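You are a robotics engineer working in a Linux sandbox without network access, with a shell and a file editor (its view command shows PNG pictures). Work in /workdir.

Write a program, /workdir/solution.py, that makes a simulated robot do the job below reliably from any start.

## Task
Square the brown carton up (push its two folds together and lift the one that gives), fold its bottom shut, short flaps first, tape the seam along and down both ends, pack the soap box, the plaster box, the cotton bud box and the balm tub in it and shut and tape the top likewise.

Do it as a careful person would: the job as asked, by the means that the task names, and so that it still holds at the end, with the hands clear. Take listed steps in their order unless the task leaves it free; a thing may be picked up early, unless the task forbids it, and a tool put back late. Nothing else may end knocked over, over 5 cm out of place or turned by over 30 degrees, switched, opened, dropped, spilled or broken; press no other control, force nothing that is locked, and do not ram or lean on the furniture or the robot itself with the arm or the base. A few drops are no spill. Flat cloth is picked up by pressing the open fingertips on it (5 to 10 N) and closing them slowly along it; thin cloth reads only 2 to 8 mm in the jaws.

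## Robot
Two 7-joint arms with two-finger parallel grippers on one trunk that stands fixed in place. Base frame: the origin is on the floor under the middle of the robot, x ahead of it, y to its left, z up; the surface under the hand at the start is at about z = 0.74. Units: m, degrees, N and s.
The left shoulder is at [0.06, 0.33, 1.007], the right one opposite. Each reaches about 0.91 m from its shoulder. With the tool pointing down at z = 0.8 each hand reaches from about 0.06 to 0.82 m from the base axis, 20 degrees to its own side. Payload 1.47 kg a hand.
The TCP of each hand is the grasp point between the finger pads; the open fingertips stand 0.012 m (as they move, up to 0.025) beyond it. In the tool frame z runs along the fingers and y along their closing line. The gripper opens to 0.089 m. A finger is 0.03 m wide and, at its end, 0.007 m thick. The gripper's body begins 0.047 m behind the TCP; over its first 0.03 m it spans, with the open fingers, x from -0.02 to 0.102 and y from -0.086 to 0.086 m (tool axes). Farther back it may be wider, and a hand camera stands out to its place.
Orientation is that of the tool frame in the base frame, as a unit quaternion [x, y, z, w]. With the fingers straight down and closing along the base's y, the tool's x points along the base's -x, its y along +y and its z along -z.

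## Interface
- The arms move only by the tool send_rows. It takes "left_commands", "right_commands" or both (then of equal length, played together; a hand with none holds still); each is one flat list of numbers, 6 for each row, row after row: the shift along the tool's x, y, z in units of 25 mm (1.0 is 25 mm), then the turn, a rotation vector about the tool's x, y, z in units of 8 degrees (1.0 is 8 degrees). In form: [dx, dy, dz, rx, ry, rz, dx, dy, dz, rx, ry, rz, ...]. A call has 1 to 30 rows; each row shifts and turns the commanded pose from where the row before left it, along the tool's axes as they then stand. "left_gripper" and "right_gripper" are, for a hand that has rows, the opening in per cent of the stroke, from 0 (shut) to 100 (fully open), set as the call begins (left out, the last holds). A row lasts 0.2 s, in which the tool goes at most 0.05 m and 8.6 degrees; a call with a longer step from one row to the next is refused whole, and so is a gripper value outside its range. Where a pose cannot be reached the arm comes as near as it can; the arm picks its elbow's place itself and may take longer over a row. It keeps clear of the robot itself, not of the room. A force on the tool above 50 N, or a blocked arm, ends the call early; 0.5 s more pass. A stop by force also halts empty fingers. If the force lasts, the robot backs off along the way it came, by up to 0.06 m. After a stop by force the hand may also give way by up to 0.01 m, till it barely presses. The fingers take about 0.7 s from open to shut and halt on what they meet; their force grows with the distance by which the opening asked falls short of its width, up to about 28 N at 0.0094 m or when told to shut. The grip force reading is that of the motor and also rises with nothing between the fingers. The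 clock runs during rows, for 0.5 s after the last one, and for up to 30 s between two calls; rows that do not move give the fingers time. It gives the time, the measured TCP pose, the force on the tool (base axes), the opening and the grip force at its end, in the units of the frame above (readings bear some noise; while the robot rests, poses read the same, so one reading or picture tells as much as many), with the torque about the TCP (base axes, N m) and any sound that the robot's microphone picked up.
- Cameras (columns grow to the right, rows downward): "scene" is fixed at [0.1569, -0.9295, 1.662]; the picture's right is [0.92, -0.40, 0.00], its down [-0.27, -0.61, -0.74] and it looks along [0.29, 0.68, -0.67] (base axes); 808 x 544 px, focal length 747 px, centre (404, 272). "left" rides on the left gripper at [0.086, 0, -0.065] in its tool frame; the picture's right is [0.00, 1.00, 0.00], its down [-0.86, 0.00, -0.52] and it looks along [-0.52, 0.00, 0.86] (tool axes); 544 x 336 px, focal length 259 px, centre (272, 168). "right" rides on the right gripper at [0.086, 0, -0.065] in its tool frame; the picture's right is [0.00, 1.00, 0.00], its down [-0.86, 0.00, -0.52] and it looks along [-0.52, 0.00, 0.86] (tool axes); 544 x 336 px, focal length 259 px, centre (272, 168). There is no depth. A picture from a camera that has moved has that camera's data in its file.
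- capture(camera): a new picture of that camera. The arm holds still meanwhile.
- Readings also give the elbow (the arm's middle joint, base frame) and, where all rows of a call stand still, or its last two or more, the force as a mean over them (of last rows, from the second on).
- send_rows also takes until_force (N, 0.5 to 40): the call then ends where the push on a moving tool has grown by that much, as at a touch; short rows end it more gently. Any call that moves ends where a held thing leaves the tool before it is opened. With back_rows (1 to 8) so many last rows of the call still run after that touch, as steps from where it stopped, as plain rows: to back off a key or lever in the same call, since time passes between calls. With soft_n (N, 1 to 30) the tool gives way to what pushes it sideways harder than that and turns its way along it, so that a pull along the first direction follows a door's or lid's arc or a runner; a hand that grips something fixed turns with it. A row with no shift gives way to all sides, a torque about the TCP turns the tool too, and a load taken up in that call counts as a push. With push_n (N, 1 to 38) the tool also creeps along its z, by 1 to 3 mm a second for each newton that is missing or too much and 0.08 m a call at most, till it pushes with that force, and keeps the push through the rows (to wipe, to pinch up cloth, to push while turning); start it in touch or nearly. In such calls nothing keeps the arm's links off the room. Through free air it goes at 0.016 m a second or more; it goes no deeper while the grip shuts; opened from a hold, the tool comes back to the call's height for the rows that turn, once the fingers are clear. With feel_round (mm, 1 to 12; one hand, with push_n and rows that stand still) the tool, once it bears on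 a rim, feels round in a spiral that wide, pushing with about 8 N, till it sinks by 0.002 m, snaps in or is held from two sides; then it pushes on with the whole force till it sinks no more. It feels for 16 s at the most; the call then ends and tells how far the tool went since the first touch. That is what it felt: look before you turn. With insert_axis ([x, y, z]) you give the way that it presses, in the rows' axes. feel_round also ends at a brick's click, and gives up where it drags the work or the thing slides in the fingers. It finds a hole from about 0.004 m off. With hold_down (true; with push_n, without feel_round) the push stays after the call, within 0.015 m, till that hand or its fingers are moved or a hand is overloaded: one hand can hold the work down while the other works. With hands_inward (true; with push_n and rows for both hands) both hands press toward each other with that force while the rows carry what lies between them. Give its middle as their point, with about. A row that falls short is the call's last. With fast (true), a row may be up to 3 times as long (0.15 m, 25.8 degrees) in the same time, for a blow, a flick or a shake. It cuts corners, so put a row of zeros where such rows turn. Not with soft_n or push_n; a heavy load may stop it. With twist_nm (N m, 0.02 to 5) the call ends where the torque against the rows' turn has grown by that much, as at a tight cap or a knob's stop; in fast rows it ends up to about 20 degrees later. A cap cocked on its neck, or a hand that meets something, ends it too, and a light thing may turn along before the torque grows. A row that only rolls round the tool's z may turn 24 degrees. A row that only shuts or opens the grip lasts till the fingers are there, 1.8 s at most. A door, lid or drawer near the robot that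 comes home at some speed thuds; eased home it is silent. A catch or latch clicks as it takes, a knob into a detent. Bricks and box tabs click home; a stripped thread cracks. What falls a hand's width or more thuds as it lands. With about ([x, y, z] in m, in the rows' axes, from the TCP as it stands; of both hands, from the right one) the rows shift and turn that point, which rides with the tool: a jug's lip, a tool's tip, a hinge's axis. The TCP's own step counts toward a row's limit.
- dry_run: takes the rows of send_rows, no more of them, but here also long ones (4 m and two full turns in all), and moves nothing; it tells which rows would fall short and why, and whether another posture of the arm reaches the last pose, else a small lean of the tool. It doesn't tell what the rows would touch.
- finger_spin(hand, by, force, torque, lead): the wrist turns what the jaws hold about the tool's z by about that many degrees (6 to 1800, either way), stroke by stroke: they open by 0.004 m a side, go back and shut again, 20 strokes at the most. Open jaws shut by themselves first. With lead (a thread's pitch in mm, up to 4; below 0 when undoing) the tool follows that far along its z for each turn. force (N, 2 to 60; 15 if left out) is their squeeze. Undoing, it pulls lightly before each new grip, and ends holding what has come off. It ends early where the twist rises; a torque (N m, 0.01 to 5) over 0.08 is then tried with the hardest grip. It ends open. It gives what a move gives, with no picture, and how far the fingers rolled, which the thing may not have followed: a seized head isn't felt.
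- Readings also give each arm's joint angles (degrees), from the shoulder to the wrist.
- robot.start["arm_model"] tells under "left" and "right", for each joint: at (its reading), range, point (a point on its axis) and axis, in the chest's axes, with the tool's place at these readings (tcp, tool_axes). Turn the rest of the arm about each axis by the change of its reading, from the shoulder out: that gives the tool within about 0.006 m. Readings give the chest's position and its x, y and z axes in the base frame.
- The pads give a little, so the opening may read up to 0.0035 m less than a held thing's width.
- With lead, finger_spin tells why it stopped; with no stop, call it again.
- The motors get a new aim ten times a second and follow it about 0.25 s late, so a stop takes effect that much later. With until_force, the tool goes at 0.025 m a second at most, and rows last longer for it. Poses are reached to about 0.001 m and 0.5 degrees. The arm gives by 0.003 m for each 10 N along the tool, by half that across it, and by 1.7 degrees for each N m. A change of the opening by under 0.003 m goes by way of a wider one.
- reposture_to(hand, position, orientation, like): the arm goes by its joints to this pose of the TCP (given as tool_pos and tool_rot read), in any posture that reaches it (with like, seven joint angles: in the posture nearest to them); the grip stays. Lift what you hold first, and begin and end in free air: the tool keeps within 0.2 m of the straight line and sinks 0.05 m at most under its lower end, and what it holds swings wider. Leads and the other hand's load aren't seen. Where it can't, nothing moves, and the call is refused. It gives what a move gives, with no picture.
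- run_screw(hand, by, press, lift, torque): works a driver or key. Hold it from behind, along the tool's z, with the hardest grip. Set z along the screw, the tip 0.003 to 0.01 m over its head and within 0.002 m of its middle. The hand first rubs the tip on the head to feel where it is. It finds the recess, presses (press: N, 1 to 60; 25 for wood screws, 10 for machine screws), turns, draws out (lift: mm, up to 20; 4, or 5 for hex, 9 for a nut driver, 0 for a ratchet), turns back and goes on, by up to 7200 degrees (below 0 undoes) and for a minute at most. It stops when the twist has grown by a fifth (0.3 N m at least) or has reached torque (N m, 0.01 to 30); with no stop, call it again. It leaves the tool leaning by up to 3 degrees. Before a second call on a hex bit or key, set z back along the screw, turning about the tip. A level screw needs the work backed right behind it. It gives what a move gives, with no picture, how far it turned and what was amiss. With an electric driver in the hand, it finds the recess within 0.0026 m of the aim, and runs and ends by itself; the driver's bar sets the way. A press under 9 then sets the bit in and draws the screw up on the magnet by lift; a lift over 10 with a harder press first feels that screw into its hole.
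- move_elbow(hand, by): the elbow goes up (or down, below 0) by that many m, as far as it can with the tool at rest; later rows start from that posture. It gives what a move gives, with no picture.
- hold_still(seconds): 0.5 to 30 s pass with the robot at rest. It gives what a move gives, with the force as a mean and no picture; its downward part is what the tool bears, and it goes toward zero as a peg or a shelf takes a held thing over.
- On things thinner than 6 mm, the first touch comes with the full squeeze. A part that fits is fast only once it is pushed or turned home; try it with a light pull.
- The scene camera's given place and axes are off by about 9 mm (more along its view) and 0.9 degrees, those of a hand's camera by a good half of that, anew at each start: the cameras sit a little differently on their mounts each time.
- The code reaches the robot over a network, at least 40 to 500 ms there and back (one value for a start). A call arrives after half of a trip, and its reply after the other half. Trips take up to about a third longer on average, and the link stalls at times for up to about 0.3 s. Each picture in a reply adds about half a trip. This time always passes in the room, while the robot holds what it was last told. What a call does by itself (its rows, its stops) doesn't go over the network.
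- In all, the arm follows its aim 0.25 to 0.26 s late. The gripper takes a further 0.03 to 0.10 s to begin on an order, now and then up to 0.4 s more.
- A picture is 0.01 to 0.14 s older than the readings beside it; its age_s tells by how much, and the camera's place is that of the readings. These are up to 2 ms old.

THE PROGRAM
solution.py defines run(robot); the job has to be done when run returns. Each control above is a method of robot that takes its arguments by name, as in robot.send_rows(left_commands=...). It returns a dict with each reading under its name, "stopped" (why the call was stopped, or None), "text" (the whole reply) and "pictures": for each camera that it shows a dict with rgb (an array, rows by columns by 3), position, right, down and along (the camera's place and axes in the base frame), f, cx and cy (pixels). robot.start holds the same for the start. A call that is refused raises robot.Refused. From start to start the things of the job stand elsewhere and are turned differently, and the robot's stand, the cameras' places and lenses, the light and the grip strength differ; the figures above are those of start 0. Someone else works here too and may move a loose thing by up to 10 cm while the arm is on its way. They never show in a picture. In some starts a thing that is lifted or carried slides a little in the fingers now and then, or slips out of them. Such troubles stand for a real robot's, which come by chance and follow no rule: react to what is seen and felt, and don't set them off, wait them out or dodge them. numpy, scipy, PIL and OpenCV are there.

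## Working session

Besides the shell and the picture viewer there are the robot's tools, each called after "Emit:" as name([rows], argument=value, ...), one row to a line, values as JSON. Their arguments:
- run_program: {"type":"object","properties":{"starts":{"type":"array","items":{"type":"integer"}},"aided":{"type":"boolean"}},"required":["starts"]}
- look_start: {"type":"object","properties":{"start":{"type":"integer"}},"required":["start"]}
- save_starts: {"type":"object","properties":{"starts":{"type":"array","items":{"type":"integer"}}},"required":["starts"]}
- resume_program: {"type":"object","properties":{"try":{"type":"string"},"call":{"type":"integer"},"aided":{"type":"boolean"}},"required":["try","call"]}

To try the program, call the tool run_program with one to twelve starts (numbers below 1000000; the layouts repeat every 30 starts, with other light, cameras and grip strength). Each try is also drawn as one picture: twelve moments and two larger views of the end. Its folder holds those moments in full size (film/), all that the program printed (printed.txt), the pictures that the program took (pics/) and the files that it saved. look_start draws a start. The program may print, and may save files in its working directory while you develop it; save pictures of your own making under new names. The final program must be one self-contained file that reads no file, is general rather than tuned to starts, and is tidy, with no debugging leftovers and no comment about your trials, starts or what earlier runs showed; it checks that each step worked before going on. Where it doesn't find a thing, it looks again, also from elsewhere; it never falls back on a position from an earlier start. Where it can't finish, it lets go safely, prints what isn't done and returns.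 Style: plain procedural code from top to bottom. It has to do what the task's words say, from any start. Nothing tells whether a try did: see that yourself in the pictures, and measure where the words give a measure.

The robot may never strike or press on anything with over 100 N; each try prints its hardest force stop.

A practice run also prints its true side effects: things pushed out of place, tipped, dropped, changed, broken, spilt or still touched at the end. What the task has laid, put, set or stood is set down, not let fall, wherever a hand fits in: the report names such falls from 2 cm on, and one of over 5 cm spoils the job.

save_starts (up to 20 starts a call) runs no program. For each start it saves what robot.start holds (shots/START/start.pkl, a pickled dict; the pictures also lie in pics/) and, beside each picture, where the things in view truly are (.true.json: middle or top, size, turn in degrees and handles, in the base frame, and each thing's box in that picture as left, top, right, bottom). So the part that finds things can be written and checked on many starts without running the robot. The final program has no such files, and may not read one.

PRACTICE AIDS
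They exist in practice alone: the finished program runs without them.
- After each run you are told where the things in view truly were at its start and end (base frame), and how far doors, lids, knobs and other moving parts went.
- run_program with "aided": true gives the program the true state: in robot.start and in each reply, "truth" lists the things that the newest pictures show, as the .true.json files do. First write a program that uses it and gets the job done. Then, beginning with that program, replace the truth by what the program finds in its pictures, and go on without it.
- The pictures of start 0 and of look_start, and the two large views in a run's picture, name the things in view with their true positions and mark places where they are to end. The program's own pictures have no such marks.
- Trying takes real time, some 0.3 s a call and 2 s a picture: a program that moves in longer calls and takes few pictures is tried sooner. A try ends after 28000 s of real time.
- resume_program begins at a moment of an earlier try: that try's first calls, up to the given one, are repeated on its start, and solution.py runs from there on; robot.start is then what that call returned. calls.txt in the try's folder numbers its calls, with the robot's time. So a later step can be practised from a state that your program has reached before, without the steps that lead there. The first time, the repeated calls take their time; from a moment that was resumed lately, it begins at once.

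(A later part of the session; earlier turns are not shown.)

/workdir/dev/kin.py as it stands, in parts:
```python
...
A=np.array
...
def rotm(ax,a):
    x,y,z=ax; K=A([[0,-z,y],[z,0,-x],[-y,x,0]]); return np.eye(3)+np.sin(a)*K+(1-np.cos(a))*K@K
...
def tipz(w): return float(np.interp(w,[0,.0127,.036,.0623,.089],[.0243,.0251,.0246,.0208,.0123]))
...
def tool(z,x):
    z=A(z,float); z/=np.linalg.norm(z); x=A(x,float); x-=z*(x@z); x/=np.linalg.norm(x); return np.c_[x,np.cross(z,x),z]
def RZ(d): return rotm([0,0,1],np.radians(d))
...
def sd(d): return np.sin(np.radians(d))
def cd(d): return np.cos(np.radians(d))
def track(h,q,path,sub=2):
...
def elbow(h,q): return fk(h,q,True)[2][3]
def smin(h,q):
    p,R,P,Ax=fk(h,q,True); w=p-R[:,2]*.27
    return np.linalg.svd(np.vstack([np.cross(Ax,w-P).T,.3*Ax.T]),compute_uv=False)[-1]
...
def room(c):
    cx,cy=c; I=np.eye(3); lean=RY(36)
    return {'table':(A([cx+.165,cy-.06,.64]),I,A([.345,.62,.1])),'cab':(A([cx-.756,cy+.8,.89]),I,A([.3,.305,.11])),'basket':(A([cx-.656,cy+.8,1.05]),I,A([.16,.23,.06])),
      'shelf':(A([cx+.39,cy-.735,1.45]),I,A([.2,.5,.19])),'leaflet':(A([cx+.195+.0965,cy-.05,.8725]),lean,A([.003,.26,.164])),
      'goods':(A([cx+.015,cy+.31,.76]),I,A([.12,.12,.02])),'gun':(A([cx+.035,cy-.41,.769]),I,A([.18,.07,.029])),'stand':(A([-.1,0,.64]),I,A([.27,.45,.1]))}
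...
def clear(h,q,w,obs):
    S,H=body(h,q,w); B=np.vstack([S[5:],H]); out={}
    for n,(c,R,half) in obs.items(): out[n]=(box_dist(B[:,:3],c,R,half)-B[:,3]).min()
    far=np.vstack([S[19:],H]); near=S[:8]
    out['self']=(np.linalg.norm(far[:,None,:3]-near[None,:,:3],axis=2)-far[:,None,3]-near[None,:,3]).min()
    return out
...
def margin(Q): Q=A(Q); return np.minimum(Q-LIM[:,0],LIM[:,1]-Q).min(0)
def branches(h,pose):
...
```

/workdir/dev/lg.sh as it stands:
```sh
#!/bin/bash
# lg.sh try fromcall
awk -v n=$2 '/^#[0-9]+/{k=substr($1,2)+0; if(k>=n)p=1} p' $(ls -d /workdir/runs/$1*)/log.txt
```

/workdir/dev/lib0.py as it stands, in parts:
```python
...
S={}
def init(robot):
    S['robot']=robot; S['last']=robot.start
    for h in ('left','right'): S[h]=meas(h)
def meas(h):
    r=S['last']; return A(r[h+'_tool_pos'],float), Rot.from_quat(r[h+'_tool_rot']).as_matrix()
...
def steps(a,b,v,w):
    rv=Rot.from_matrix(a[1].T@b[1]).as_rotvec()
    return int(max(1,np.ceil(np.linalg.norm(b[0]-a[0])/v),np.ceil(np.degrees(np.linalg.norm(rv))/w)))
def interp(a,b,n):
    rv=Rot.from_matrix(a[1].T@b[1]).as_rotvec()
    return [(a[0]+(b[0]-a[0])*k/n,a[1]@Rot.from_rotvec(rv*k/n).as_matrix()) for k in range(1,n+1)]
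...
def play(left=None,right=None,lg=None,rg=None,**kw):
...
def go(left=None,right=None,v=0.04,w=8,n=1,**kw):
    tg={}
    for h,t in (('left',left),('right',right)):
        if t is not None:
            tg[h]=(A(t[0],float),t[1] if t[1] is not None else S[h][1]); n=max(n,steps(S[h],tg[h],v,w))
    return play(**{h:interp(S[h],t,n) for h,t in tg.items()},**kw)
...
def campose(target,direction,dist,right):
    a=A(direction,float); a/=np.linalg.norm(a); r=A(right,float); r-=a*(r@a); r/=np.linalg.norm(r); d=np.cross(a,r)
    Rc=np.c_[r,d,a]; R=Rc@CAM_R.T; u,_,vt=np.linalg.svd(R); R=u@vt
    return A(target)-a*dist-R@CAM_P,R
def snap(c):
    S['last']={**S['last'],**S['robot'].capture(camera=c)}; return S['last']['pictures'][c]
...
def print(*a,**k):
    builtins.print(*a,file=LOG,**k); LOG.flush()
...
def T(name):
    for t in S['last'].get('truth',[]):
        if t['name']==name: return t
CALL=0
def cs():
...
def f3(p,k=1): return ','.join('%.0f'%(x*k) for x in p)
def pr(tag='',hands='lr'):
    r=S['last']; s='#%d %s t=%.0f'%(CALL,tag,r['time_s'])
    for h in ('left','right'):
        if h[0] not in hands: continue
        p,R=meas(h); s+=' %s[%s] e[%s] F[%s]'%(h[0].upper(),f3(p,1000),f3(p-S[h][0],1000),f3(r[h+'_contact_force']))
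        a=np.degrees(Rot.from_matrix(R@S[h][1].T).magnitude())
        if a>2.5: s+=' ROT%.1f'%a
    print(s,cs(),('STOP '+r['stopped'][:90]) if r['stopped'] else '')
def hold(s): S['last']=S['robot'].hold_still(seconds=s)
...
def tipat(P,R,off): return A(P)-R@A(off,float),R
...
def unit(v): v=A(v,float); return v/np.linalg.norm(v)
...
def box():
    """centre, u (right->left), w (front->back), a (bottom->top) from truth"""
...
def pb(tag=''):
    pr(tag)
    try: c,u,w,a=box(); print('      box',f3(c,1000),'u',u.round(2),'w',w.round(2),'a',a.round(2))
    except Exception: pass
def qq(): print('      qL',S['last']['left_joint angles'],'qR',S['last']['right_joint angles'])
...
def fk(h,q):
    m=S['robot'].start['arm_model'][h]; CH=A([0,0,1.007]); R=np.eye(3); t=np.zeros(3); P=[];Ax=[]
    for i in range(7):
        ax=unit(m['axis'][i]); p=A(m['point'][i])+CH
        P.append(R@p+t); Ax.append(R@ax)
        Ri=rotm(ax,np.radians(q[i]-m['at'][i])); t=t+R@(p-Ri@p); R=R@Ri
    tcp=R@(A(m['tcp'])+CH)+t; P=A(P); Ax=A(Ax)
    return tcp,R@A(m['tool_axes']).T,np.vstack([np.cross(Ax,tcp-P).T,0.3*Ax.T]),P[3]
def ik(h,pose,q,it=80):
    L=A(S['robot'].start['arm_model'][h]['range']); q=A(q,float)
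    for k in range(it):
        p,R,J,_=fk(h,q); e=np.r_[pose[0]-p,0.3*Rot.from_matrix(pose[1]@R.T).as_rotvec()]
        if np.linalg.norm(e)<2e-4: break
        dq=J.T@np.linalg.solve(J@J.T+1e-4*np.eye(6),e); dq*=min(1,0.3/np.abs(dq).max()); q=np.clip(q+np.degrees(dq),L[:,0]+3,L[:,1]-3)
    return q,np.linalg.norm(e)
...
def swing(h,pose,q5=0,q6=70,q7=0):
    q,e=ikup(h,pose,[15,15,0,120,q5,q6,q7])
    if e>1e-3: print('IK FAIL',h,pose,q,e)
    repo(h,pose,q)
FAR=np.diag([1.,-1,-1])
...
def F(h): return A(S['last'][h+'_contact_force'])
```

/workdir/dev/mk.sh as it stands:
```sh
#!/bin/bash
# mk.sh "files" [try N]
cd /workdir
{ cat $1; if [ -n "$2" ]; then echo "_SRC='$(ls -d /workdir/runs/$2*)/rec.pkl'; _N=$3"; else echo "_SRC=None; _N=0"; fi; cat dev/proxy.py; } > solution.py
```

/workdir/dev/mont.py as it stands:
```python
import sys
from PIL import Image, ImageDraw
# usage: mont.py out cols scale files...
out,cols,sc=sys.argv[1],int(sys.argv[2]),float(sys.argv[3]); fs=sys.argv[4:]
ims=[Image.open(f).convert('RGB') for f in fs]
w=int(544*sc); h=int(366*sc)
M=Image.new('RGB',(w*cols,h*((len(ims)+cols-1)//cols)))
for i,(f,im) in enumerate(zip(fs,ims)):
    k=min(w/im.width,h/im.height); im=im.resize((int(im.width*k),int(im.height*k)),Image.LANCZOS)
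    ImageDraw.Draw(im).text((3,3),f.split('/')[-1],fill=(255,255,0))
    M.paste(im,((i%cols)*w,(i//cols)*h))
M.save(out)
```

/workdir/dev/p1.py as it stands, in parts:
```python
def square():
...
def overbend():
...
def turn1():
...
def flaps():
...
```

```bash
cd /workdir; dev/lg.sh 031 72 | grep -v "  box" | cut -c1-170; python dev/mont.py tmp/m.png 2 0.9 $(ls runs/031_start5/pics/*.png | tail -4)
```

```text
#72 shut t=187 R[595,-448,774] e[0,1,2] F[1,-1,-0] C[0.478,-0.07,0.866] y-88 t90 G[0.642,-0.424,0.769] y8 t0 bb:90 bt:-1 fb:90 ft:2 lb:90 rb:90 W89.3 
      F [0.8, -0.8, -0.1] M [0.03, -0.02, -0.05] w 0.0218 28.1 q [-10.1, 30.3, -2.5, 109.8, 2.0, 39.9, -21.6] []
#74 lift t=192 R[597,-449,1073] e[2,-0,1] F[1,0,-4] C[0.478,-0.07,0.866] y-88 t90 G[0.645,-0.425,1.038] y8 t41 bb:90 bt:-1 fb:90 ft:2 lb:90 rb:90 W89.3 
      F [0.6, 0.1, -4.0] M [-0.11, 0.3, 0.03] w 0.0218 28.6 q [-9.9, 14.7, -3.1, 81.1, 0.8, 84.1, -20.9] []
      qL [15.8, 15.8, 9.2, 108.4, 41.1, 46.7, 88.5] qR [6.9, -24.1, -1.8, 150.4, -172.4, 36.7, -4.9]
#78  t=206 L[559,6,946] e[3,2,9] F[1,2,11] R[556,-297,1080] e[0,-1,1] F[-1,-0,-4] C[0.477,-0.07,0.866] y-88 t90 G[0.593,-0.312,1.029] y3 t130 bb:90 bt:-1 fb:90 ft:2 lb:90
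      F [-0.7, -0.3, -3.7] M [0.05, 0.21, -0.01] w 0.0218 27.4 q [6.9, -24.1, -1.8, 150.4, -172.4, 36.7, -4.9] []
#80 near t=210 L[559,6,946] e[3,2,9] F[0,2,11] R[553,-241,1058] e[-1,-0,-1] F[-0,0,-4] C[0.477,-0.07,0.866] y-88 t90 G[0.589,-0.255,1.007] y4 t128 bb:90 bt:-1 fb:90 lb:90
      F [-0.1, 0.0, -4.2] M [0.05, 0.18, 0.01] w 0.0218 27.9 q [9.5, -20.5, 5.3, 151.6, -159.9, 42.3, -11.2] []
#83 s-0.125 t=212 L[559,6,946] e[3,2,9] F[1,1,11] R[554,-231,1059] e[-0,-0,1] F[-0,0,-5] C[0.477,-0.07,0.866] y-88 t90 G[0.59,-0.246,1.008] y4 t128 bb:90 bt:-1 fb:90 ft:2
      F [-0.4, 0.2, -4.9] M [0.07, 0.22, 0.0] w 0.0218 27.7 q [9.9, -19.9, 6.4, 150.9, -157.7, 42.6, -12.5] []
#84 s-0.120 t=213 L[559,6,946] e[3,2,9] F[1,2,12] R[555,-226,1060] e[1,-1,1] F[1,-0,-5] C[0.477,-0.07,0.866] y-88 t90 G[0.591,-0.241,1.008] y4 t128 bb:90 bt:-1 fb:90 ft:2
      F [0.7, -0.4, -4.9] M [0.07, 0.22, -0.02] w 0.0218 28.0 q [10.2, -19.5, 6.9, 150.5, -156.7, 42.7, -13.1] []
#85 s-0.115 t=214 L[559,6,946] e[3,2,9] F[2,2,11] R[555,-222,1059] e[1,-2,0] F[0,-1,-5] C[0.477,-0.07,0.866] y-88 t90 G[0.591,-0.237,1.007] y4 t128 bb:90 bt:-1 fb:90 ft:2
      F [0.5, -1.4, -5.3] M [0.06, 0.22, 0.01] w 0.0218 28.0 q [10.4, -19.1, 7.3, 150.5, -155.8, 43.5, -13.5] []
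#86 s-0.110 t=216 L[559,6,946] e[3,1,9] F[0,1,11] R[554,-216,1060] e[0,-1,1] F[-1,1,-5] C[0.477,-0.07,0.866] y-88 t90 G[0.59,-0.231,1.008] y4 t128 bb:90 bt:-1 fb:90 ft:2 
      F [-0.7, 0.6, -5.0] M [0.08, 0.22, 0.0] w 0.0218 27.6 q [10.7, -18.9, 8.1, 150.2, -154.4, 43.6, -14.4] []
#88 h-0.035 t=218 L[559,6,946] e[3,1,9] F[1,2,12] R[555,-216,1074] e[1,-1,1] F[1,-0,-4] C[0.477,-0.07,0.866] y-88 t90 G[0.591,-0.231,1.023] y4 t128 bb:90 bt:-1 fb:90 ft:2
      F [0.7, -0.1, -4.2] M [0.07, 0.19, -0.01] w 0.0218 28.0 q [10.5, -20.6, 7.7, 149.0, -153.7, 40.8, -15.6] []
#89 h-0.020 t=220 L[559,6,946] e[3,1,9] F[0,2,11] R[555,-216,1088] e[1,-1,-0] F[0,0,-4] C[0.477,-0.07,0.866] y-88 t90 G[0.591,-0.231,1.037] y4 t128 bb:90 bt:-1 fb:90 ft:2
      F [0.0, 0.3, -3.6] M [0.08, 0.2, 0.0] w 0.0218 28.4 q [10.3, -21.9, 7.5, 147.6, -153.0, 38.2, -16.8] []
#90 h-0.005 t=221 L[559,6,946] e[3,1,9] F[1,2,11] R[556,-216,1104] e[2,-0,1] F[-0,0,-3] C[0.477,-0.07,0.866] y-88 t90 G[0.591,-0.231,1.053] y4 t128 bb:90 bt:-1 fb:90 ft:2
      F [-0.1, 0.5, -2.6] M [0.04, 0.18, 0.0] w 0.0218 27.4 q [10.0, -23.3, 7.3, 146.0, -152.1, 35.4, -18.3] []
```

View /workdir/tmp/m.png

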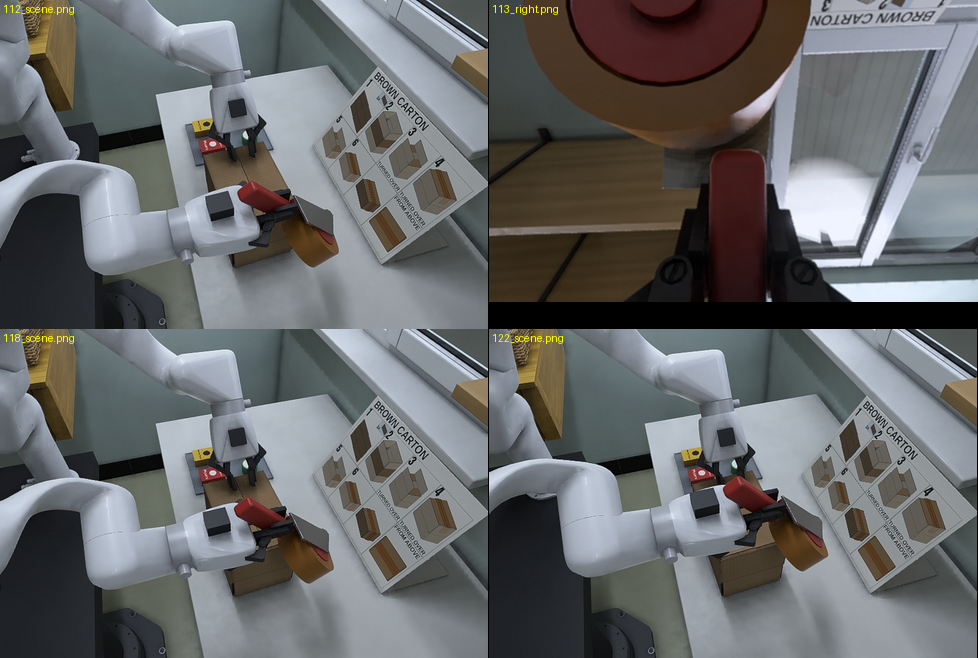

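```bash
cd /workdir
cat > dev/e7.py <<'E'
def holdpose(c,u,s,dz,lean=35,w=0.04):
    R=tool(-sd(lean)*u-cd(lean)*Z,u); return tipat(c+u*s+Z*(0.0525+dz),R,[0.015,0,tipz(w)])
TAU=43
GRIP=[A([-0.065,-0.019,0.004]),tool([sd(TAU),0,-cd(TAU)],[1,0,1])]
def gs(tag=''):
    g=T('red tape gun'); p,R=meas('right'); G=R@GRIP[1].T; r=S['last']
    print('#%d'%CALL,tag,'roller',f3(p+G@(ROLLER-GRIP[0]),1000),'F',r['right_contact_force'],'M',r['right_moment'],'FL',f3(F('left')),'slip',f3(G.T@(A(g['centre'])-p)+GRIP[0],1000) if g else '',cs()[:28],(r['stopped'] or '')[:60],r['text'].split(']]')[-1].strip()[:100])
def pick():
    snap('scene'); g=T('red tape gun'); G=RZ(g['yaw']); gc=A(g['centre']); S['gun0']=(gc,G)
    p=gc+G@GRIP[0]; R=G@GRIP[1]
    swing('right',(p+[0,0,0.15],R),0,20,0); qq(); go(right=(p+[0,0,0.05],R),rg=60,n=5); go(right=(p,R),v=0.008); gs('at'); qq()
    go(right=(p,R),n=5,rg=0); gs('shut')
    go(right=(p+[0,0,0.03],R),v=0.008); gs('lift'); go(right=(p+[0,0,0.3],R),v=0.03); pr('lift','r'); gs(); snap('right')
def hold_flaps():
    c,u,w,a=box(); u=unit(u*[1,1,0])
    go(left=holdpose(c,u,0.07,0.002),lg=45,n=8); go(left=holdpose(c,u,0.07,-0.010),n=3); pb('left holds')
    go(right=(S['right'][0]+[0,0,0.02],None),v=0.005); pb('right off')
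    go(right=(S['right'][0]+[0,-0.15,0.12],None)); pb('right away'); snap('left')
def run(robot):
    init(robot)
    square(); overbend(); turn1(); flaps(); hold_flaps()
    pick()
    c,u,w,a=box(); u=unit(u*[1,1,0]); top=c+Z*0.0525
    gp=lambda s,h,b:gunpose(top+u*s+Z*h,u,b,GRIP)
    for k,(a_,b_) in enumerate(((30,10),(60,30))):
        pass
    t=gp(-0.22,-0.03,88); p,R=S['right']
    go(right=((p+t[0])/2+[0.03,-0.05,0.03],tool([.7,-.5,-.5],[.3,1,0])),v=0.03,w=6); qq(); gs()
    go(right=t,v=0.02,w=6); qq(); snap('scene'); gs()
    go(right=gp(-0.135,-0.05,88),v=0.02); hold(1); gs('near'); qq(); snap('scene'); snap('right')
    for s in (-0.125,-0.12,-0.115,-0.11,-0.105):
        go(right=gp(s,-0.05,88),v=0.003); gs('s%.3f'%s)
        if S['last']['right_contact_force'][1]<-4: break
    snap('scene')
    for h in (-0.035,-0.02,-0.005):
        go(right=gp(s,h,88),v=0.005); gs('h%.3f'%h)
    snap('scene')
E
cat > tmp/s6.py <<'E'
import sys; sys.path.insert(0,'/workdir/dev')
from kin import *
ROLLER=A([0.1415,-0.0505,0]);TAU=43
GRIP=[A([-0.065,-0.019,0.004]),tool([sd(TAU),0,-cd(TAU)],[1,0,1])]
def gunpose(C,t,beta,grip):
    gx=-(cd(beta)*t+sd(beta)*Z); gy=-sd(beta)*t+cd(beta)*Z; G=np.c_[gx,gy,np.cross(gx,gy)]
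    return A(C)+G@(grip[0]-ROLLER),G@grip[1]
for gx in (.642,.39):
  p=A([gx,-.423,.769])+RZ(8)@GRIP[0]; R=RZ(8)@GRIP[1]
  for q0 in branches('right',(p,R)):
    print('pick',q0.round(0),elbow('right',q0))
    t=gunpose([.554,-.29,.89],Y,88,GRIP)
    for sg in (1,-1):
      path=[(p+[0,0,.3],R)]+[(p+[0,0,.3]+(t[0]-p-[0,0,.3])*k,rotm([.707,0,-.707],np.radians(sg*180*k))@R) for k in (.25,.5,.75,1)]+[t]
      print(A(track('right',q0,path)).round(0))
for q in branches('right',t): print(q.round(0))
E
python tmp/s6.py
```

```text
pick [  -4.   24.   -9.  127.  126.   21. -141.] [ 0.224 -0.351  1.254]
[[-13. -14.  -3. 130.  35.  28. -50.]
 [-16. -18.   5. 136.  43.  22.  -9.]
 [-24. -23.  18. 140.  48.  16.  38.]
 [-38. -30.  37. 141.  50.  17.  91.]
 [-53. -42.  51. 139.  53.  29. 142.]
 [-51. -40.  48. 138.  56.  30. 142.]]
[[ -13.  -14.   -3.  130.   35.   28.  -50.]
 [ -10.  -17.   -2.  132.   20.   28.  -78.]
 [  -6.  -20.   -0.  135.    4.   26. -104.]
 [  -2.  -23.    0.  138.  -11.   22. -131.]
 [   4.  -26.   -2.  142.  -25.   19. -161.]
 [   9.  -27.   -8.  142.  -18.   18. -165.]]
pick [-38.  33.  10. 137. -40. -32.   3.] [ 0.226 -0.447  1.224]
[[ -34.    8.    9.   96. -148.  -44.  129.]
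 [ -32.    1.    7.  106. -141.  -38.  168.]
 [ -33.   -7.   13.  113. -142.  -31.  219.]
 [ -50.  -13.   37.  113. -152.  -29.  281.]
 [ -74.  -24.   58.  111. -144.  -37.  328.]
 [ -71.  -20.   55.  111. -142.  -38.  327.]]
[[ -34.    8.    9.   96. -148.  -44.  129.]
 [ -30.    5.   14.   95. -163.  -44.  103.]
 [ -26.    1.   19.   97. -177.  -42.   76.]
 [ -21.   -3.   23.  103. -189.  -38.   48.]
 [ -15.   -8.   23.  108. -196.  -34.   16.]
 [ -12.   -8.   16.  108. -184.  -33.    5.]]
pick [ -69.   42.   48.  117. -168.    2.  121.] [ 0.177 -0.525  1.199]
[[ -66.   11.   47.   94. -162.  -41.  140.]
 [ -69.    1.   45.  106. -142.  -37.  169.]
 [ -72.  -11.   46.  115. -127.  -35.  206.]
 [ -82.  -25.   55.  119. -119.  -39.  253.]
 [ -92.  -42.   59.  115. -114.  -52.  304.]
 [ -93.  -38.   60.  116. -112.  -53.  304.]]
[[ -66.   11.   47.   94. -162.  -41.  140.]
 [ -65.    8.   54.   94. -174.  -43.  112.]
 [ -66.    3.   61.   97. -181.  -42.   80.]
 [ -62.   -6.   58.  103. -178.  -38.   39.]
 [ -46.  -12.   47.  108. -180.  -33.    0.]
 [ -40.  -11.   37.  108. -170.  -33.   -7.]]
pick [-55.  34.  41. 119. 152.   4. 174.] [ 0.199 -0.471  1.229]
[[ -87.   27.   88.   95.  157.  -42.  174.]
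 [-102.   16.   95.  103.  180.  -33.  203.]
 [-140.   10.  132.  110.  187.  -27.  248.]
 [-170.    9.  171.  112.  170.  -27.  318.]
 [-184.    8.  193.  109.  160.  -34.  379.]
 [-182.    8.  187.  108.  172.  -33.  369.]]
[[-87.  27.  88.  95. 157. -42. 174.]
 [-83.  28.  96.  97. 142. -48. 147.]
 [-81.  28. 104. 102. 129. -52. 120.]
 [-80.  30. 111. 109. 116. -56.  92.]
 [-79.  32. 117. 116. 106. -58.  61.]
 [-80.  36. 119. 116. 107. -57.  62.]]
pick [ -25.   -9.  -11.  171.  118.   31. -158.] [ 0.06  -0.341  1.304]
[[-47. -65.  -1. 159.  38.  64. -66.]
 [-52. -64.  15. 159.  57.  60. -24.]
 [-57. -64.  32. 156.  72.  55.  23.]
 [-64. -65.  47. 148.  79.  51.  75.]
 [-74. -65.  57. 136.  78.  53. 129.]
 [-74. -62.  56. 136.  80.  55. 130.]]
[[ -47.  -65.   -1.  159.   38.   64.  -66.]
 [ -34.  -58.    7.  156.   34.   52.  -94.]
 [ -24.  -49.   12.  152.   24.   39. -121.]
 [ -17.  -39.   15.  148.   11.   27. -148.]
 [ -13.  -27.   15.  143.   -4.   17. -176.]
 [  -7.  -27.    9.  143.    2.   17. -180.]]
pick [-71.  23.   2. 175. -60. -49. -24.] [ 0.115 -0.484  1.256]
[[ -78.  -31.   10.  139. -129.  -69.   85.]
 [ -82.  -35.   22.  141. -116.  -68.  131.]
 [ -86.  -42.   34.  141. -105.  -64.  180.]
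 [ -91.  -48.   47.  133. -100.  -61.  237.]
 [-102.  -54.   58.  117. -101.  -64.  298.]
 [-103.  -51.   59.  117. -100.  -66.  299.]]
[[ -78.  -31.   10.  139. -129.  -69.   85.]
 [ -67.  -32.   18.  133. -132.  -60.   60.]
 [ -59.  -28.   27.  125. -140.  -50.   37.]
 [ -53.  -22.   37.  116. -154.  -40.   15.]
 [ -52.  -13.   50.  108. -174.  -33.   -5.]
 [ -46.  -12.   41.  108. -166.  -34.  -11.]]
[  20.  -27.  -17.  141.  -30.   20. -156.]
[-23. -29.  25. 142.  24.  19. 164.]
[ -60.  -15.   50.  109. -154.  -35.  -22.]
[ 55. -12. -39. 110. 148. -36.  31.]
```

```bash
cd /workdir; cat > tmp/s5.py <<'E'
import sys; sys.path.insert(0,'/workdir/dev')
from kin import *
ROLLER=A([0.1415,-0.0505,0])
def gunframe(C,t,beta):
    gx=-(cd(beta)*t+sd(beta)*Z); gy=-sd(beta)*t+cd(beta)*Z; G=np.c_[gx,gy,np.cross(gx,gy)]; return C-G@ROLLER,G
def tape(c,t,top,b):
    e=.125; return [(c-(e+.02)*t+Z*(top-.045),85),(c-e*t+Z*(top+.012),85),(c+Z*(top+.012),(85+b)/2),(c+e*t+Z*(top+.012),b),(c+(e+.04*(b>60))*t+Z*(top-.05),b)]
h='right'; ag=43; gx=-.062
for b in (80,45):
 for camx in (1,-1):
  for psi in (-180,-135,-90,-45,0,45):
   gp=A([gx,-.019,.003]); gR=tool([sd(ag),0,-cd(ag)],[camx*cd(ag),0,camx*sd(ag)])
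   t=A([-cd(psi),-sd(psi),0])
   print('beta',b,'camx',camx,'psi',psi,t.round(1))
   for cx,x,y in ((.371,.44,-.12),(.571,.53,-.12)):
    obs=room((cx,-.005)); obs.pop('gun')
    for top in (.918,.847):
        fr=[gunframe(C,t,bb) for C,bb in tape(A([x,y,0]),t,top,b)]; path=[(o+G@gp,G@gR) for o,G in fr]
        best=None
        for q in branches(h,path[0]):
          Q=track(h,q,path); m=margin(Q); cl=[clear(h,x,.022,obs) for x in Q]
          k=min(((c[n],n) for c in cl for n in c)); sm=min(smin(h,x) for x in Q)
          if m.min()>0 and sm>.03 and (best is None or m.min()>best[0]): best=(m.min(),'  ',x,top,*[Q[i].round().astype(int) for i in (0,4)],elbow(h,Q[4]).round(2),'J%d %.0f %s %.3f s%.2f'%(m.argmin()+1,m.min(),k[1],k[0],sm))
        if best: print(*best[1:])
E
time python tmp/s5.py
```

```text
beta 80 camx 1 psi -180 [1. 0. 0.]
beta 80 camx 1 psi -135 [0.7 0.7 0. ]
   0.44 0.918 [ 60 -39  -1 142 -45  95 -74] [ 55  31  -5  68 -43  94 -88] [ 0.18 -0.17  1.23] J4 39 self 0.133 s0.11
   0.44 0.847 [ 58 -37  -1 151 -45  86 -68] [ 54  31  -5  78 -44  87 -81] [ 0.18 -0.17  1.23] J4 30 self 0.109 s0.13
   0.53 0.847 [ 42 -24   0 143 -51  72 -74] [ 45  48   1  51 -47  90 -90] [ 0.24 -0.15  1.16] J4 38 self 0.130 s0.07
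beta 80 camx 1 psi -90 [-0.  1.  0.]
   0.44 0.918 [  19  -52   -7  158  -36   32 -146] [  17   -4   42  116  -50   58 -101] [ 0.07 -0.29  1.3 ] J4 23 self 0.091 s0.12
   0.44 0.847 [ 30 -26   3 147 124 -31  73] [ 52  29  21  91 117 -69  95] [ 0.16 -0.17  1.24] J6 25 self 0.122 s0.07
   0.53 0.918 [  17  -30  -10  146  -39   21 -145] [  27    7   26  105  -56   56 -105] [ 0.12 -0.27  1.29] J7 27 self 0.124 s0.11
   0.53 0.847 [   9  -22   -7  150  -57    8 -127] [ 28  11  24 111 -63  51 -95] [ 0.14 -0.26  1.29] J4 31 self 0.112 s0.06
beta 80 camx 1 psi -45 [-0.7  0.7  0. ]
   0.44 0.918 [  1 -20   3 134  51  35 102] [  8 -57  46 152  50  31 150] [-0.17 -0.32  1.2 ] J7 25 shelf 0.048 s0.12
   0.44 0.847 [   4    5  -17  119 -117  -42 -103] [   0  -32   43  137 -145  -22  -29] [-0.06 -0.29  1.28] J5 26 shelf 0.056 s0.08
   0.53 0.918 [  9  -2  -5 117  50  35 102] [ 11 -32  34 146  31  15 153] [-0.06 -0.32  1.28] J7 22 self 0.122 s0.13
   0.53 0.847 [ 11   2  -6 122  62  29  89] [ 13 -23  39 153  39   0 147] [-0.02 -0.32  1.29] J7 28 self 0.106 s0.07
beta 80 camx 1 psi 0 [-1. -0.  0.]
   0.44 0.918 [ 8 10 -4 98 51 71 75] [  9 -63   3 159  50  72  86] [-0.18 -0.37  1.19] J4 22 shelf -0.048 s0.14
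   0.44 0.847 [   4   46   -4   57 -128  -78 -104] [   4  -24   -4  152 -124  -59 -129] [-0.01 -0.34  1.3 ] J6 13 shelf -0.032 s0.07
   0.53 0.918 [ 3 29  2 72 47 76 81] [  5 -41   4 147  53  67  75] [-0.09 -0.34  1.26] J4 34 shelf 0.043 s0.11
   0.53 0.847 [ 3 30  1 80 50 69 74] [  7 -37   5 155  59  58  66] [-0.07 -0.34  1.27] J4 26 shelf 0.066 s0.13
beta 80 camx 1 psi 45 [-0.7 -0.7  0. ]
   0.44 0.918 [ 14  37   3  56  42 105  64] [ -1 -18  -8 124  31 108  32] [ 0.02 -0.34  1.3 ] J4 53 shelf -0.042 s0.07
   0.44 0.847 [15 36  2 68 41 96 56] [  1 -16 -10 133  30  98  27] [ 0.03 -0.34  1.3 ] J4 48 shelf -0.017 s0.10
beta 80 camx -1 psi -180 [1. 0. 0.]
beta 80 camx -1 psi -135 [0.7 0.7 0. ]
   0.44 0.918 [ 60 -39  -1 142 -45  95 105] [ 55  31  -5  68 -44  94  93] [ 0.18 -0.17  1.23] J4 39 self 0.133 s0.11
   0.44 0.847 [ 58 -37  -1 151 -45  85 112] [ 54  31  -4  78 -44  87  99] [ 0.18 -0.17  1.23] J4 30 self 0.109 s0.13
   0.53 0.847 [ 41 -24   0 143 -50  72 106] [ 44  48   1  51 -48  91  90] [ 0.24 -0.15  1.16] J4 38 self 0.130 s0.07
beta 80 camx -1 psi -90 [-0.  1.  0.]
   0.44 0.918 [ 14 -52  -2 159 -29  29  29] [  2  -6  56 116 -48  57  78] [ 0.06 -0.29  1.3 ] J4 22 self 0.089 s0.09
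   0.44 0.847 [  33  -26    1  147  123  -32 -106] [ 54  28  18  91 118 -68 -86] [ 0.15 -0.17  1.24] J6 26 shelf 0.117 s0.08
   0.53 0.918 [  4 -29   2 147 -25  18  25] [  7   9  48 105 -60  59  77] [ 0.14 -0.28  1.29] J4 34 self 0.121 s0.11
   0.53 0.847 [  31  -10   -6  132  122  -26 -111] [  55   37    5   72  125  -62 -102] [ 0.18 -0.15  1.21] J6 31 self 0.158 s0.05
beta 80 camx -1 psi -45 [-0.7  0.7  0. ]
   0.44 0.918 [ -16    3    7  106 -131  -48   97] [  -9  -38   42  127 -140  -37  146] [-0.08 -0.27  1.26] J7 29 shelf 0.020 s0.11
   0.44 0.847 [  7 -15  -1 140  63  27 -92] [ 12 -48  53 160  58  14 -32] [-0.14 -0.33  1.23] J4 21 shelf 0.057 s0.09
   0.53 0.918 [  6  -2  -2 117  50  35 -78] [ 10 -33  36 146  34  16 -29] [-0.07 -0.32  1.28] J4 35 shelf 0.116 s0.13
   0.53 0.847 [  7   2  -2 122  62  29 -91] [ 11 -24  41 152  43   0 -36] [-0.03 -0.31  1.29] J4 29 self 0.107 s0.07
beta 80 camx -1 psi 0 [-1. -0.  0.]
   0.44 0.918 [   5   10    0   98   50   71 -104] [  7 -63   4 158  51  74 -95] [-0.18 -0.35  1.18] J4 23 shelf -0.048 s0.14
   0.44 0.847 [   4   46   -5   57 -128  -78   76] [   4  -24   -5  152 -124  -59   51] [-0.01 -0.34  1.3 ] J6 13 shelf -0.032 s0.07
   0.53 0.918 [  2  29   2  72  47  76 -99] [   5  -41    5  147   54   67 -105] [-0.09 -0.34  1.26] J4 34 shelf 0.043 s0.11
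   0.53 0.847 [   3   30    2   80   50   69 -106] [   7  -37    5  155   59   58 -115] [-0.07 -0.34  1.27] J4 26 shelf 0.066 s0.13
beta 80 camx -1 psi 45 [-0.7 -0.7  0. ]
   0.44 0.918 [  12   37    6   56   40  104 -116] [  -4  -18   -6  124   31  108 -148] [ 0.02 -0.33  1.3 ] J7 27 shelf -0.042 s0.07
   0.44 0.847 [  13   36    5   69   40   96 -123] [  -2  -15   -7  133   30   98 -154] [ 0.03 -0.34  1.3 ] J7 21 shelf -0.017 s0.10
beta 45 camx 1 psi -180 [1. 0. 0.]
beta 45 camx 1 psi -135 [0.7 0.7 0. ]
beta 45 camx 1 psi -90 [-0.  1.  0.]
   0.44 0.918 [  19  -52   -7  158  -36   32 -146] [  40   38   47   80  -79  109 -113] [ 0.19 -0.17  1.22] J4 23 self 0.091 s0.11
   0.44 0.847 [  15  -47   -9  167  -49   19 -135] [  42   40   41   85  -78  103 -106] [ 0.2  -0.16  1.2 ] J4 14 self 0.063 s0.08
   0.53 0.918 [  17  -30  -10  146  -39   21 -145] [  46   41   29   69  -77   97 -122] [ 0.2  -0.15  1.2 ] J7 27 self 0.124 s0.09
   0.53 0.847 [   9  -22   -7  150  -57    8 -127] [  46   44   26   74  -76   93 -115] [ 0.21 -0.14  1.19] J4 31 self 0.112 s0.06
beta 45 camx 1 psi -45 [-0.7  0.7  0. ]
   0.44 0.918 [  1 -20   3 134  51  35 102] [  0 -78  73 148  38  33 164] [-0.22 -0.28  1.08] J7 11 shelf 0.048 s0.13
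   0.44 0.847 [   4    5  -17  119 -117  -42 -103] [ -21  -74   77  125 -142  -36  -18] [-0.18 -0.18  1.1 ] J5 22 shelf 0.056 s0.09
   0.53 0.918 [  9  -2  -5 117  50  35 102] [-11 -56  73 148  15  13 173] [-0.16 -0.23  1.18] J7 2 self 0.119 s0.13
   0.53 0.847 [ 11   2  -6 122  62  29  89] [-18 -59  88 150  31   5 169] [-0.16 -0.2   1.16] J7 6 self 0.112 s0.09
beta 45 camx 1 psi 0 [-1. -0.  0.]
beta 45 camx 1 psi 45 [-0.7 -0.7  0. ]
   0.44 0.918 [ 14  37   3  56  42 105  64] [ -9 -30 -25 145  33 105  -6] [-0.05 -0.34  1.28] J4 36 shelf -0.021 s0.07
   0.44 0.847 [15 36  2 68 41 96 56] [ -8 -24 -27 152  32  95 -15] [-0.02 -0.34  1.29] J4 29 shelf -0.013 s0.10
beta 45 camx -1 psi -180 [1. 0. 0.]
beta 45 camx -1 psi -135 [0.7 0.7 0. ]
beta 45 camx -1 psi -90 [-0.  1.  0.]
   0.44 0.918 [ 14 -52  -2 159 -29  29  29] [ 36  42  56  80 -85 113  68] [ 0.21 -0.17  1.21] J4 22 self 0.089 s0.10
   0.44 0.847 [  8 -47  -2 168 -39  15  38] [ 37  45  52  85 -84 108  75] [ 0.22 -0.16  1.19] J4 13 self 0.058 s0.09
   0.53 0.918 [  4 -29   2 147 -25  18  25] [ 37  45  46  69 -87 104  59] [ 0.22 -0.16  1.19] J4 34 self 0.121 s0.09
   0.53 0.847 [-15 -25  21 155 -16   2  21] [-82 -55 122  79 -19  64  44] [ 0.07 -0.07  1.15] J4 26 self 0.100 s0.07
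beta 45 camx -1 psi -45 [-0.7  0.7  0. ]
   0.44 0.918 [  3 -20   1 135  50  35 -77] [  1 -77  73 148  36  32 -15] [-0.22 -0.28  1.09] J4 31 shelf 0.020 s0.13
   0.44 0.847 [  7 -15  -1 140  63  27 -92] [  0 -78  86 152  44  26 -11] [-0.23 -0.28  1.07] J4 23 shelf 0.057 s0.10
   0.53 0.918 [  6  -2  -2 117  50  35 -78] [-12 -57  73 147  18  13 -10] [-0.16 -0.23  1.18] J4 34 shelf 0.116 s0.13
   0.53 0.847 [  7   2  -2 122  62  29 -91] [-18 -60  88 150  34   5 -13] [-0.17 -0.2   1.15] J4 31 self 0.113 s0.09
beta 45 camx -1 psi 0 [-1. -0.  0.]
beta 45 camx -1 psi 45 [-0.7 -0.7  0. ]
real	0m21.992s
user	0m22.120s
sys	0m0.040s
```

```bash
cd /workdir
cat > dev/e7.py <<'E'
def holdpose(c,u,s,dz,lean=35,w=0.04):
    R=tool(-sd(lean)*u-cd(lean)*Z,u); return tipat(c+u*s+Z*(0.0525+dz),R,[0.015,0,tipz(w)])
GRIP=[A([-0.062,-0.019,0.004]),FAR]
def gs(tag=''):
    g=T('red tape gun'); p,R=meas('right'); G=R@GRIP[1].T; r=S['last']
    print('#%d'%CALL,tag,'roller',f3(p+G@(ROLLER-GRIP[0]),1000),'F',r['right_contact_force'],'M',r['right_moment'],'g',r['right_gripper_force'],'FL',f3(F('left')),'slip',f3(G.T@(A(g['centre'])-p)+GRIP[0],1000) if g else '',cs()[:28],(r['stopped'] or '')[:60],r['text'].split(']]')[-1].strip()[:100])
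def joints(h,q1,v=0.03,w=6,**kw):
    q0=A(S['last'][h+'_joint angles']); a=S[h]; path=[]
    for k in np.linspace(0,1,9)[1:]:
        b=fk(h,q0+(A(q1)-q0)*k)[:2]; path+=interp(a,b,steps(a,b,v,w)); a=b
    play(**{h:path},**kw)
def pick():
    snap('scene'); g=T('red tape gun'); G=RZ(g['yaw']); gc=A(g['centre']); S['gun0']=(gc,G)
    p=gc+G@GRIP[0]; R=G@GRIP[1]
    swing('right',(p+[0,0,0.15],R)); go(right=(p+[0,0,0.05],R),rg=60,n=5); go(right=(p,R),v=0.008); gs('at')
    go(right=(p,R),n=5,rg=19); gs('shut')
    P=[(p+G@[0.19*(1-cd(a)),0,0.19*sd(a)],R) for a in np.linspace(0,45,21)[1:]]
    play(right=P[:10]); gs('lift'); pr('','r'); play(right=P[10:]); gs('lift'); pr('','r')
    go(right=(P[-1][0]+[0,0,0.03],R),v=0.005); gs('lift'); pr('','r')
    go(right=S['right'],n=4,rg=0); go(right=(p+[0,0,0.33],R),v=0.03); snap('right'); pr('lift','r'); gs()
    g=T('red tape gun'); tau=g['tilt']; p,R=meas('right'); GRIP[1]=tool([sd(tau),0,-cd(tau)],[1,0,1]); G=R@GRIP[1].T; GRIP[0]=G.T@(p-g['centre']); print('grip',tau,GRIP[0])
def hold_flaps():
    c,u,w,a=box(); u=unit(u*[1,1,0])
    go(left=holdpose(c,u,0.07,0.002),lg=45,n=8); go(left=holdpose(c,u,0.07,-0.010),n=3); pb('left holds')
    go(right=(S['right'][0]+[0,0,0.02],None),v=0.005); pb('right off')
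    go(right=(S['right'][0]+[0,-0.15,0.12],None)); pb('right away'); snap('left')
def run(robot):
    init(robot)
    square(); overbend(); turn1(); flaps(); hold_flaps()
    pick()
    snap('scene'); c,u,w,a=box(); u=unit(u*[1,1,0]); top=c+Z*0.0525
    gp=lambda s,h,b:gunpose(top+u*s+Z*h,u,b,GRIP)
    q,e=ik('right',gp(-0.18,0.0,88),[17,-30,-10,146,-39,21,-145]); print(q,e)
    joints('right',q); qq(); gs()
    go(right=gp(-0.135,-0.05,88),v=0.02); hold(1); gs('near'); qq(); snap('scene'); snap('right')
    for s in (-0.125,-0.12,-0.115,-0.11,-0.105):
        go(right=gp(s,-0.05,88),v=0.003); gs('s%.3f'%s)
        if S['last']['right_contact_force'][1]<-4: break
    snap('scene')
    for h in (-0.035,-0.02,-0.005):
        go(right=gp(s,h,88),v=0.005); gs('h%.3f'%h)
    snap('scene')
E
dev/mk.sh "dev/lib0.py dev/p1.py dev/e7.py" 029 68
```

```text
(no output)
```

Emit:
resume_program(try="029_start5", call=68, aided=true)

```text
start 5: the program ran to its end; ended at 223 s after 26 calls; force stops 0; side effects: carton back bottom is still touched; carton front bottom is still touched; tape gun is still touched; picture: runs/032_start5/film.png
truly, at the start (base frame, m): brown carton middle [0.571, -0.005, 0.742], turned -90.0 degrees; soap box middle [0.524, 0.305, 0.761], turned -90.0 degrees; brown carton inside top [0.526, -0.005, 0.818], turned -90.0 degrees; plaster box middle [0.524, 0.215, 0.759], turned -90.0 degrees; cotton bud box middle [0.646, 0.305, 0.763], turned -90.0 degrees; balm tub middle [0.646, 0.215, 0.762], turned -90.0 degrees; brown carton back bottom flap middle [0.482, -0.155, 0.751], turned to 0.0 degrees (shut 90.0, open 0.0); brown carton right bottom flap middle [0.486, -0.19, 0.744], turned to -0.0 degrees (shut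 90.0, open 0.0); brown carton front bottom flap middle [0.482, -0.005, 0.742], turned to 0.0 degrees (shut 90.0, open 0.0); brown carton left bottom flap middle [0.486, 0.03, 0.748], turned to 0.0 degrees (shut 90.0, open 0.0); brown carton back wall middle [0.571, -0.155, 0.751], turned to 178.0 degrees (shut 90.0, open 0.0); brown carton right wall middle [0.571, -0.19, 0.744], turned to 2.0 degrees (shut 90.0, open 0.0); goods board middle [0.586, 0.26, 0.744], turned -90.0 degrees; brown carton left wall middle [0.571, 0.03, 0.748], turned to 2.0 degrees (shut 90.0, open 0.0); brown carton back top flap middle [0.66, -0.155, 0.751], turned to 0.0 degrees (shut 90.0, open 0.0); brown carton right top flap middle [0.656, -0.19, 0.744], turned to -0.0 degrees (shut 90.0, open 0.0)
truly, at the end (base frame, m): brown carton middle [0.477, -0.07, 0.867], turned -88.0 degrees; brown carton inside top [0.554, -0.066, 0.911], turned -88.0 degrees; brown carton left bottom flap middle [0.551, 0.006, 0.913], turned to 90.0 degrees (shut 90.0, open 0.0); brown carton back bottom flap middle [0.593, -0.066, 0.917], turned to 90.3 degrees (shut 90.0, open 0.0); brown carton left wall middle [0.55, 0.044, 0.866], turned to 89.3 degrees (shut 90.0, open 0.0); brown carton front bottom flap middle [0.515, -0.068, 0.917], turned to 90.3 degrees (shut 90.0, open 0.0); red tape gun middle [0.557, -0.23, 1.058], turned -91.0 degrees; brown carton back wall middle [0.631, -0.065, 0.867], turned to 90.7 degrees (shut 90.0, open 0.0); brown carton right bottom flap middle [0.557, -0.141, 0.914], turned to 90.0 degrees (shut 90.0, open 0.0); brown carton front top flap middle [0.479, -0.07, 0.778], turned to 2.0 degrees (shut 90.0, open 0.0); brown carton right wall middle [0.559, -0.179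, 0.867], turned to 89.3 degrees (shut 90.0, open 0.0); brown carton right top flap middle [0.559, -0.179, 0.782], turned to 0.0 degrees (shut 90.0, open 0.0); goods board middle [0.586, 0.26, 0.744], turned -90.0 degrees; leaflet middle [0.927, -0.066, 0.873], turned -91.0 degrees
truly, parts that move: brown carton back bottom flap turns from 90 (shut) to 0 (open) degrees: 0 at the start, 0 to 90.3 on the way, 90.3 at the end; brown carton right bottom flap turns from 90 (shut) to 0 (open) degrees: -0 at the start, -0 to 90 on the way, 90 at the end; brown carton front bottom flap turns from 90 (shut) to 0 (open) degrees: 0 at the start, 0 to 90.3 on the way, 90.3 at the end; brown carton left bottom flap turns from 90 (shut) to 0 (open) degrees: 0 at the start, 0 to 90 on the way, 90 at the end; brown carton back wall turns from 90 (shut) to 0 (open) degrees: 178 at the start, 90.7 to 178 on the way, 90.7 at the end; brown carton right wall turns from 90 (shut) to 0 (open) degrees: 2 at the start, 2 to 89.3 on the way, 89.3 at the end; brown carton left wall turns from 90 (shut) to 0 (open) degrees: 2 at the start, 2 to 89.3 on the way, 89.3 at the end; brown carton back top flap turns from 90 (shut) to 0 (open) degrees: 0 at the start, -0.9 to 0 on the way, -0.9 at the end
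```

```bash
cd /workdir; R=$(ls runs | tail -1); echo $R; dev/lg.sh $R 69 | grep -v "  box" | cut -c1-190; python dev/mont.py tmp/m.png 2 0.9 $(ls runs/$R/pics/*.png | tail -4)
```

```text
032_start5
#71 at roller 789,-452,771 F [-0.2, -0.4, -0.5] M [0.0, -0.02, 0.0] g 0.0 FL 2,1,12 slip -0,-1,-2 C[0.478,-0.07,0.866] y-88 t9  
#72 shut roller 790,-452,772 F [-1.7, 0.6, 2.8] M [0.14, -0.18, -0.01] g 21.9 FL 1,2,12 slip -1,-2,-2 C[0.478,-0.07,0.866] y-88 t9  
#73 lift roller 804,-452,842 F [-0.2, -0.1, -3.1] M [-0.13, 0.17, 0.01] g 23.0 FL 1,2,12 slip 1,-2,-23 C[0.478,-0.07,0.866] y-88 t9  
#73  t=190 R[598,-449,845] e[0,-1,-0] F[-0,-0,-3] C[0.478,-0.07,0.866] y-88 t90 G[0.658,-0.423,0.818] y8 t20 bb:90 bt:-1 fb:90 ft:2 lb:90 rb:90 W89.3 
#74 lift roller 845,-445,904 F [0.2, 0.8, -2.2] M [-0.11, 0.08, 0.0] g 22.8 FL 1,2,11 slip -5,-1,-44 C[0.477,-0.07,0.866] y-88 t9  
#74  t=193 R[639,-443,908] e[1,0,1] F[0,1,-2] C[0.477,-0.07,0.866] y-88 t90 G[0.693,-0.417,0.86] y8 t42 bb:90 bt:-1 fb:90 ft:2 lb:90 rb:90 W89.3 
#75 lift roller 844,-445,932 F [-0.7, -0.3, -4.0] M [-0.1, 0.3, 0.01] g 22.1 FL 0,2,11 slip -6,-1,-45 C[0.477,-0.07,0.866] y-88 t9  
#75  t=195 R[638,-443,937] e[-0,0,-1] F[-1,-0,-4] C[0.477,-0.07,0.866] y-88 t90 G[0.691,-0.417,0.887] y8 t44 bb:90 bt:-1 fb:90 ft:2 lb:90 rb:90 W89.3 
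#78 lift t=199 R[582,-451,1102] e[-2,-0,-1] F[0,0,-4] C[0.478,-0.07,0.866] y-88 t90 G[0.635,-0.426,1.053] y8 t44 bb:90 bt:-1 fb:90 ft:2 lb:90 rb:90 W89.3 
#78  roller 788,-453,1097 F [0.1, 0.3, -3.9] M [-0.16, 0.26, 0.02] g 22.0 FL 1,2,11 slip -5,-2,-45 C[0.478,-0.07,0.866] y-88 t9  taken
grip 44 [-0.0748 -0.0168 -0.004 ]
[  25.1683  -25.0706  -15.7953  132.6748  -28.4654   28.1901 -153.8752] 6.167389119052729e-05
      qL [15.8, 15.8, 9.2, 108.4, 41.1, 46.7, 88.5] qR [12.4, -24.2, -4.5, 133.4, -17.8, 26.1, -161.5]
#81  roller 557,-246,918 F [-0.4, -0.8, -4.0] M [0.1, 0.02, -0.01] g 22.5 FL 1,2,12 slip 0,1,-1 C[0.477,-0.07,0.866] y-88 t9  
#83 near roller 556,-202,868 F [-0.1, 0.3, -4.6] M [0.11, -0.02, -0.01] g 22.7 FL 0,1,12 slip 0,0,-0 C[0.477,-0.07,0.866] y-88 t9  
      qL [15.8, 15.8, 9.2, 108.4, 41.1, 46.7, 88.5] qR [8.4, -20.7, 3.6, 137.9, -25.1, 19.3, -149.1]
#86 s-0.125 roller 556,-194,869 F [0.3, -0.7, -3.8] M [-0.03, -0.04, 0.0] g 22.4 FL 2,1,11 slip 0,1,-0 C[0.477,-0.07,0.866] y-88 t9  
#87 s-0.120 roller 556,-192,868 F [-0.5, -2.2, -4.1] M [-0.46, 0.01, 0.05] g 22.8 FL -0,1,11 slip -0,1,-0 C[0.477,-0.07,0.866] y-88 t9  
#88 s-0.115 roller 555,-190,868 F [0.1, -3.0, -4.0] M [-0.81, -0.03, 0.09] g 22.5 FL 2,0,11 slip -0,2,-0 C[0.477,-0.07,0.866] y-88 t9  heard: rip
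#89 s-0.110 roller 556,-188,867 F [1.0, -6.0, -3.8] M [-1.18, -0.07, 0.03] g 23.3 FL 1,2,11 slip 0,2,-0 C[0.477,-0.07,0.866] y-88 t9  
#91 h-0.035 roller 556,-188,881 F [-0.9, -6.5, -4.6] M [-1.09, -0.05, 0.05] g 23.3 FL 1,3,11 slip 0,2,-1 C[0.477,-0.07,0.866] y-88 t9  heard: rip
#92 h-0.020 roller 555,-188,898 F [0.5, -5.6, -3.9] M [-1.16, -0.03, 0.03] g 23.2 FL 0,3,12 slip -0,2,-1 C[0.477,-0.07,0.867] y-88 t9  
#93 h-0.005 roller 556,-187,912 F [-0.2, -5.4, -3.6] M [-1.14, -0.02, 0.06] g 23.2 FL 0,3,12 slip -1,3,0 C[0.477,-0.07,0.867] y-88 t9  heard: rip
```

View /workdir/tmp/m.png

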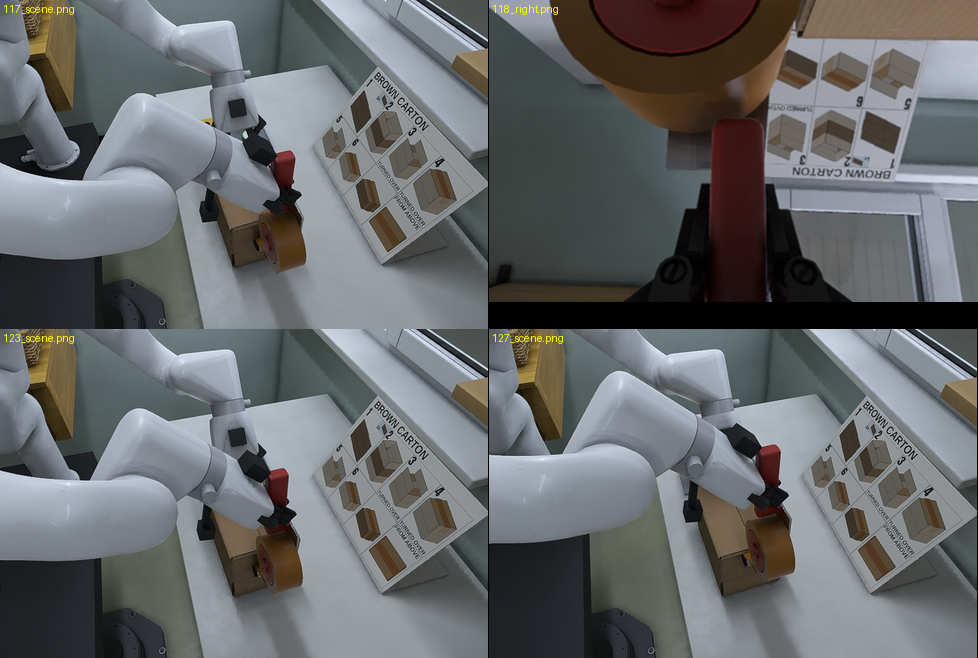

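```bash
cd /workdir
cat >> dev/e7.py <<'E'
    for s,h in ((-0.117,0.002),(-0.113,0.008),(-0.10,0.008),(-0.08,0.008),(-0.05,0.008),(-0.02,0.008)):
        go(right=gp(s,h,88),v=0.005); gs('s%.3f h%.3f'%(s,h)); pr('','l')
    snap('scene')
    go(left=(S['left'][0]+[0,0.0,0.02],None),v=0.004); pb('left off')
    go(left=campose(top+u*-0.05,[0,-1,-0.7],0.28,X),v=0.03); snap('left'); pb(); qq()
E
dev/mk.sh "dev/lib0.py dev/p1.py dev/e7.py" 032 94
```

```text
(no output)
```

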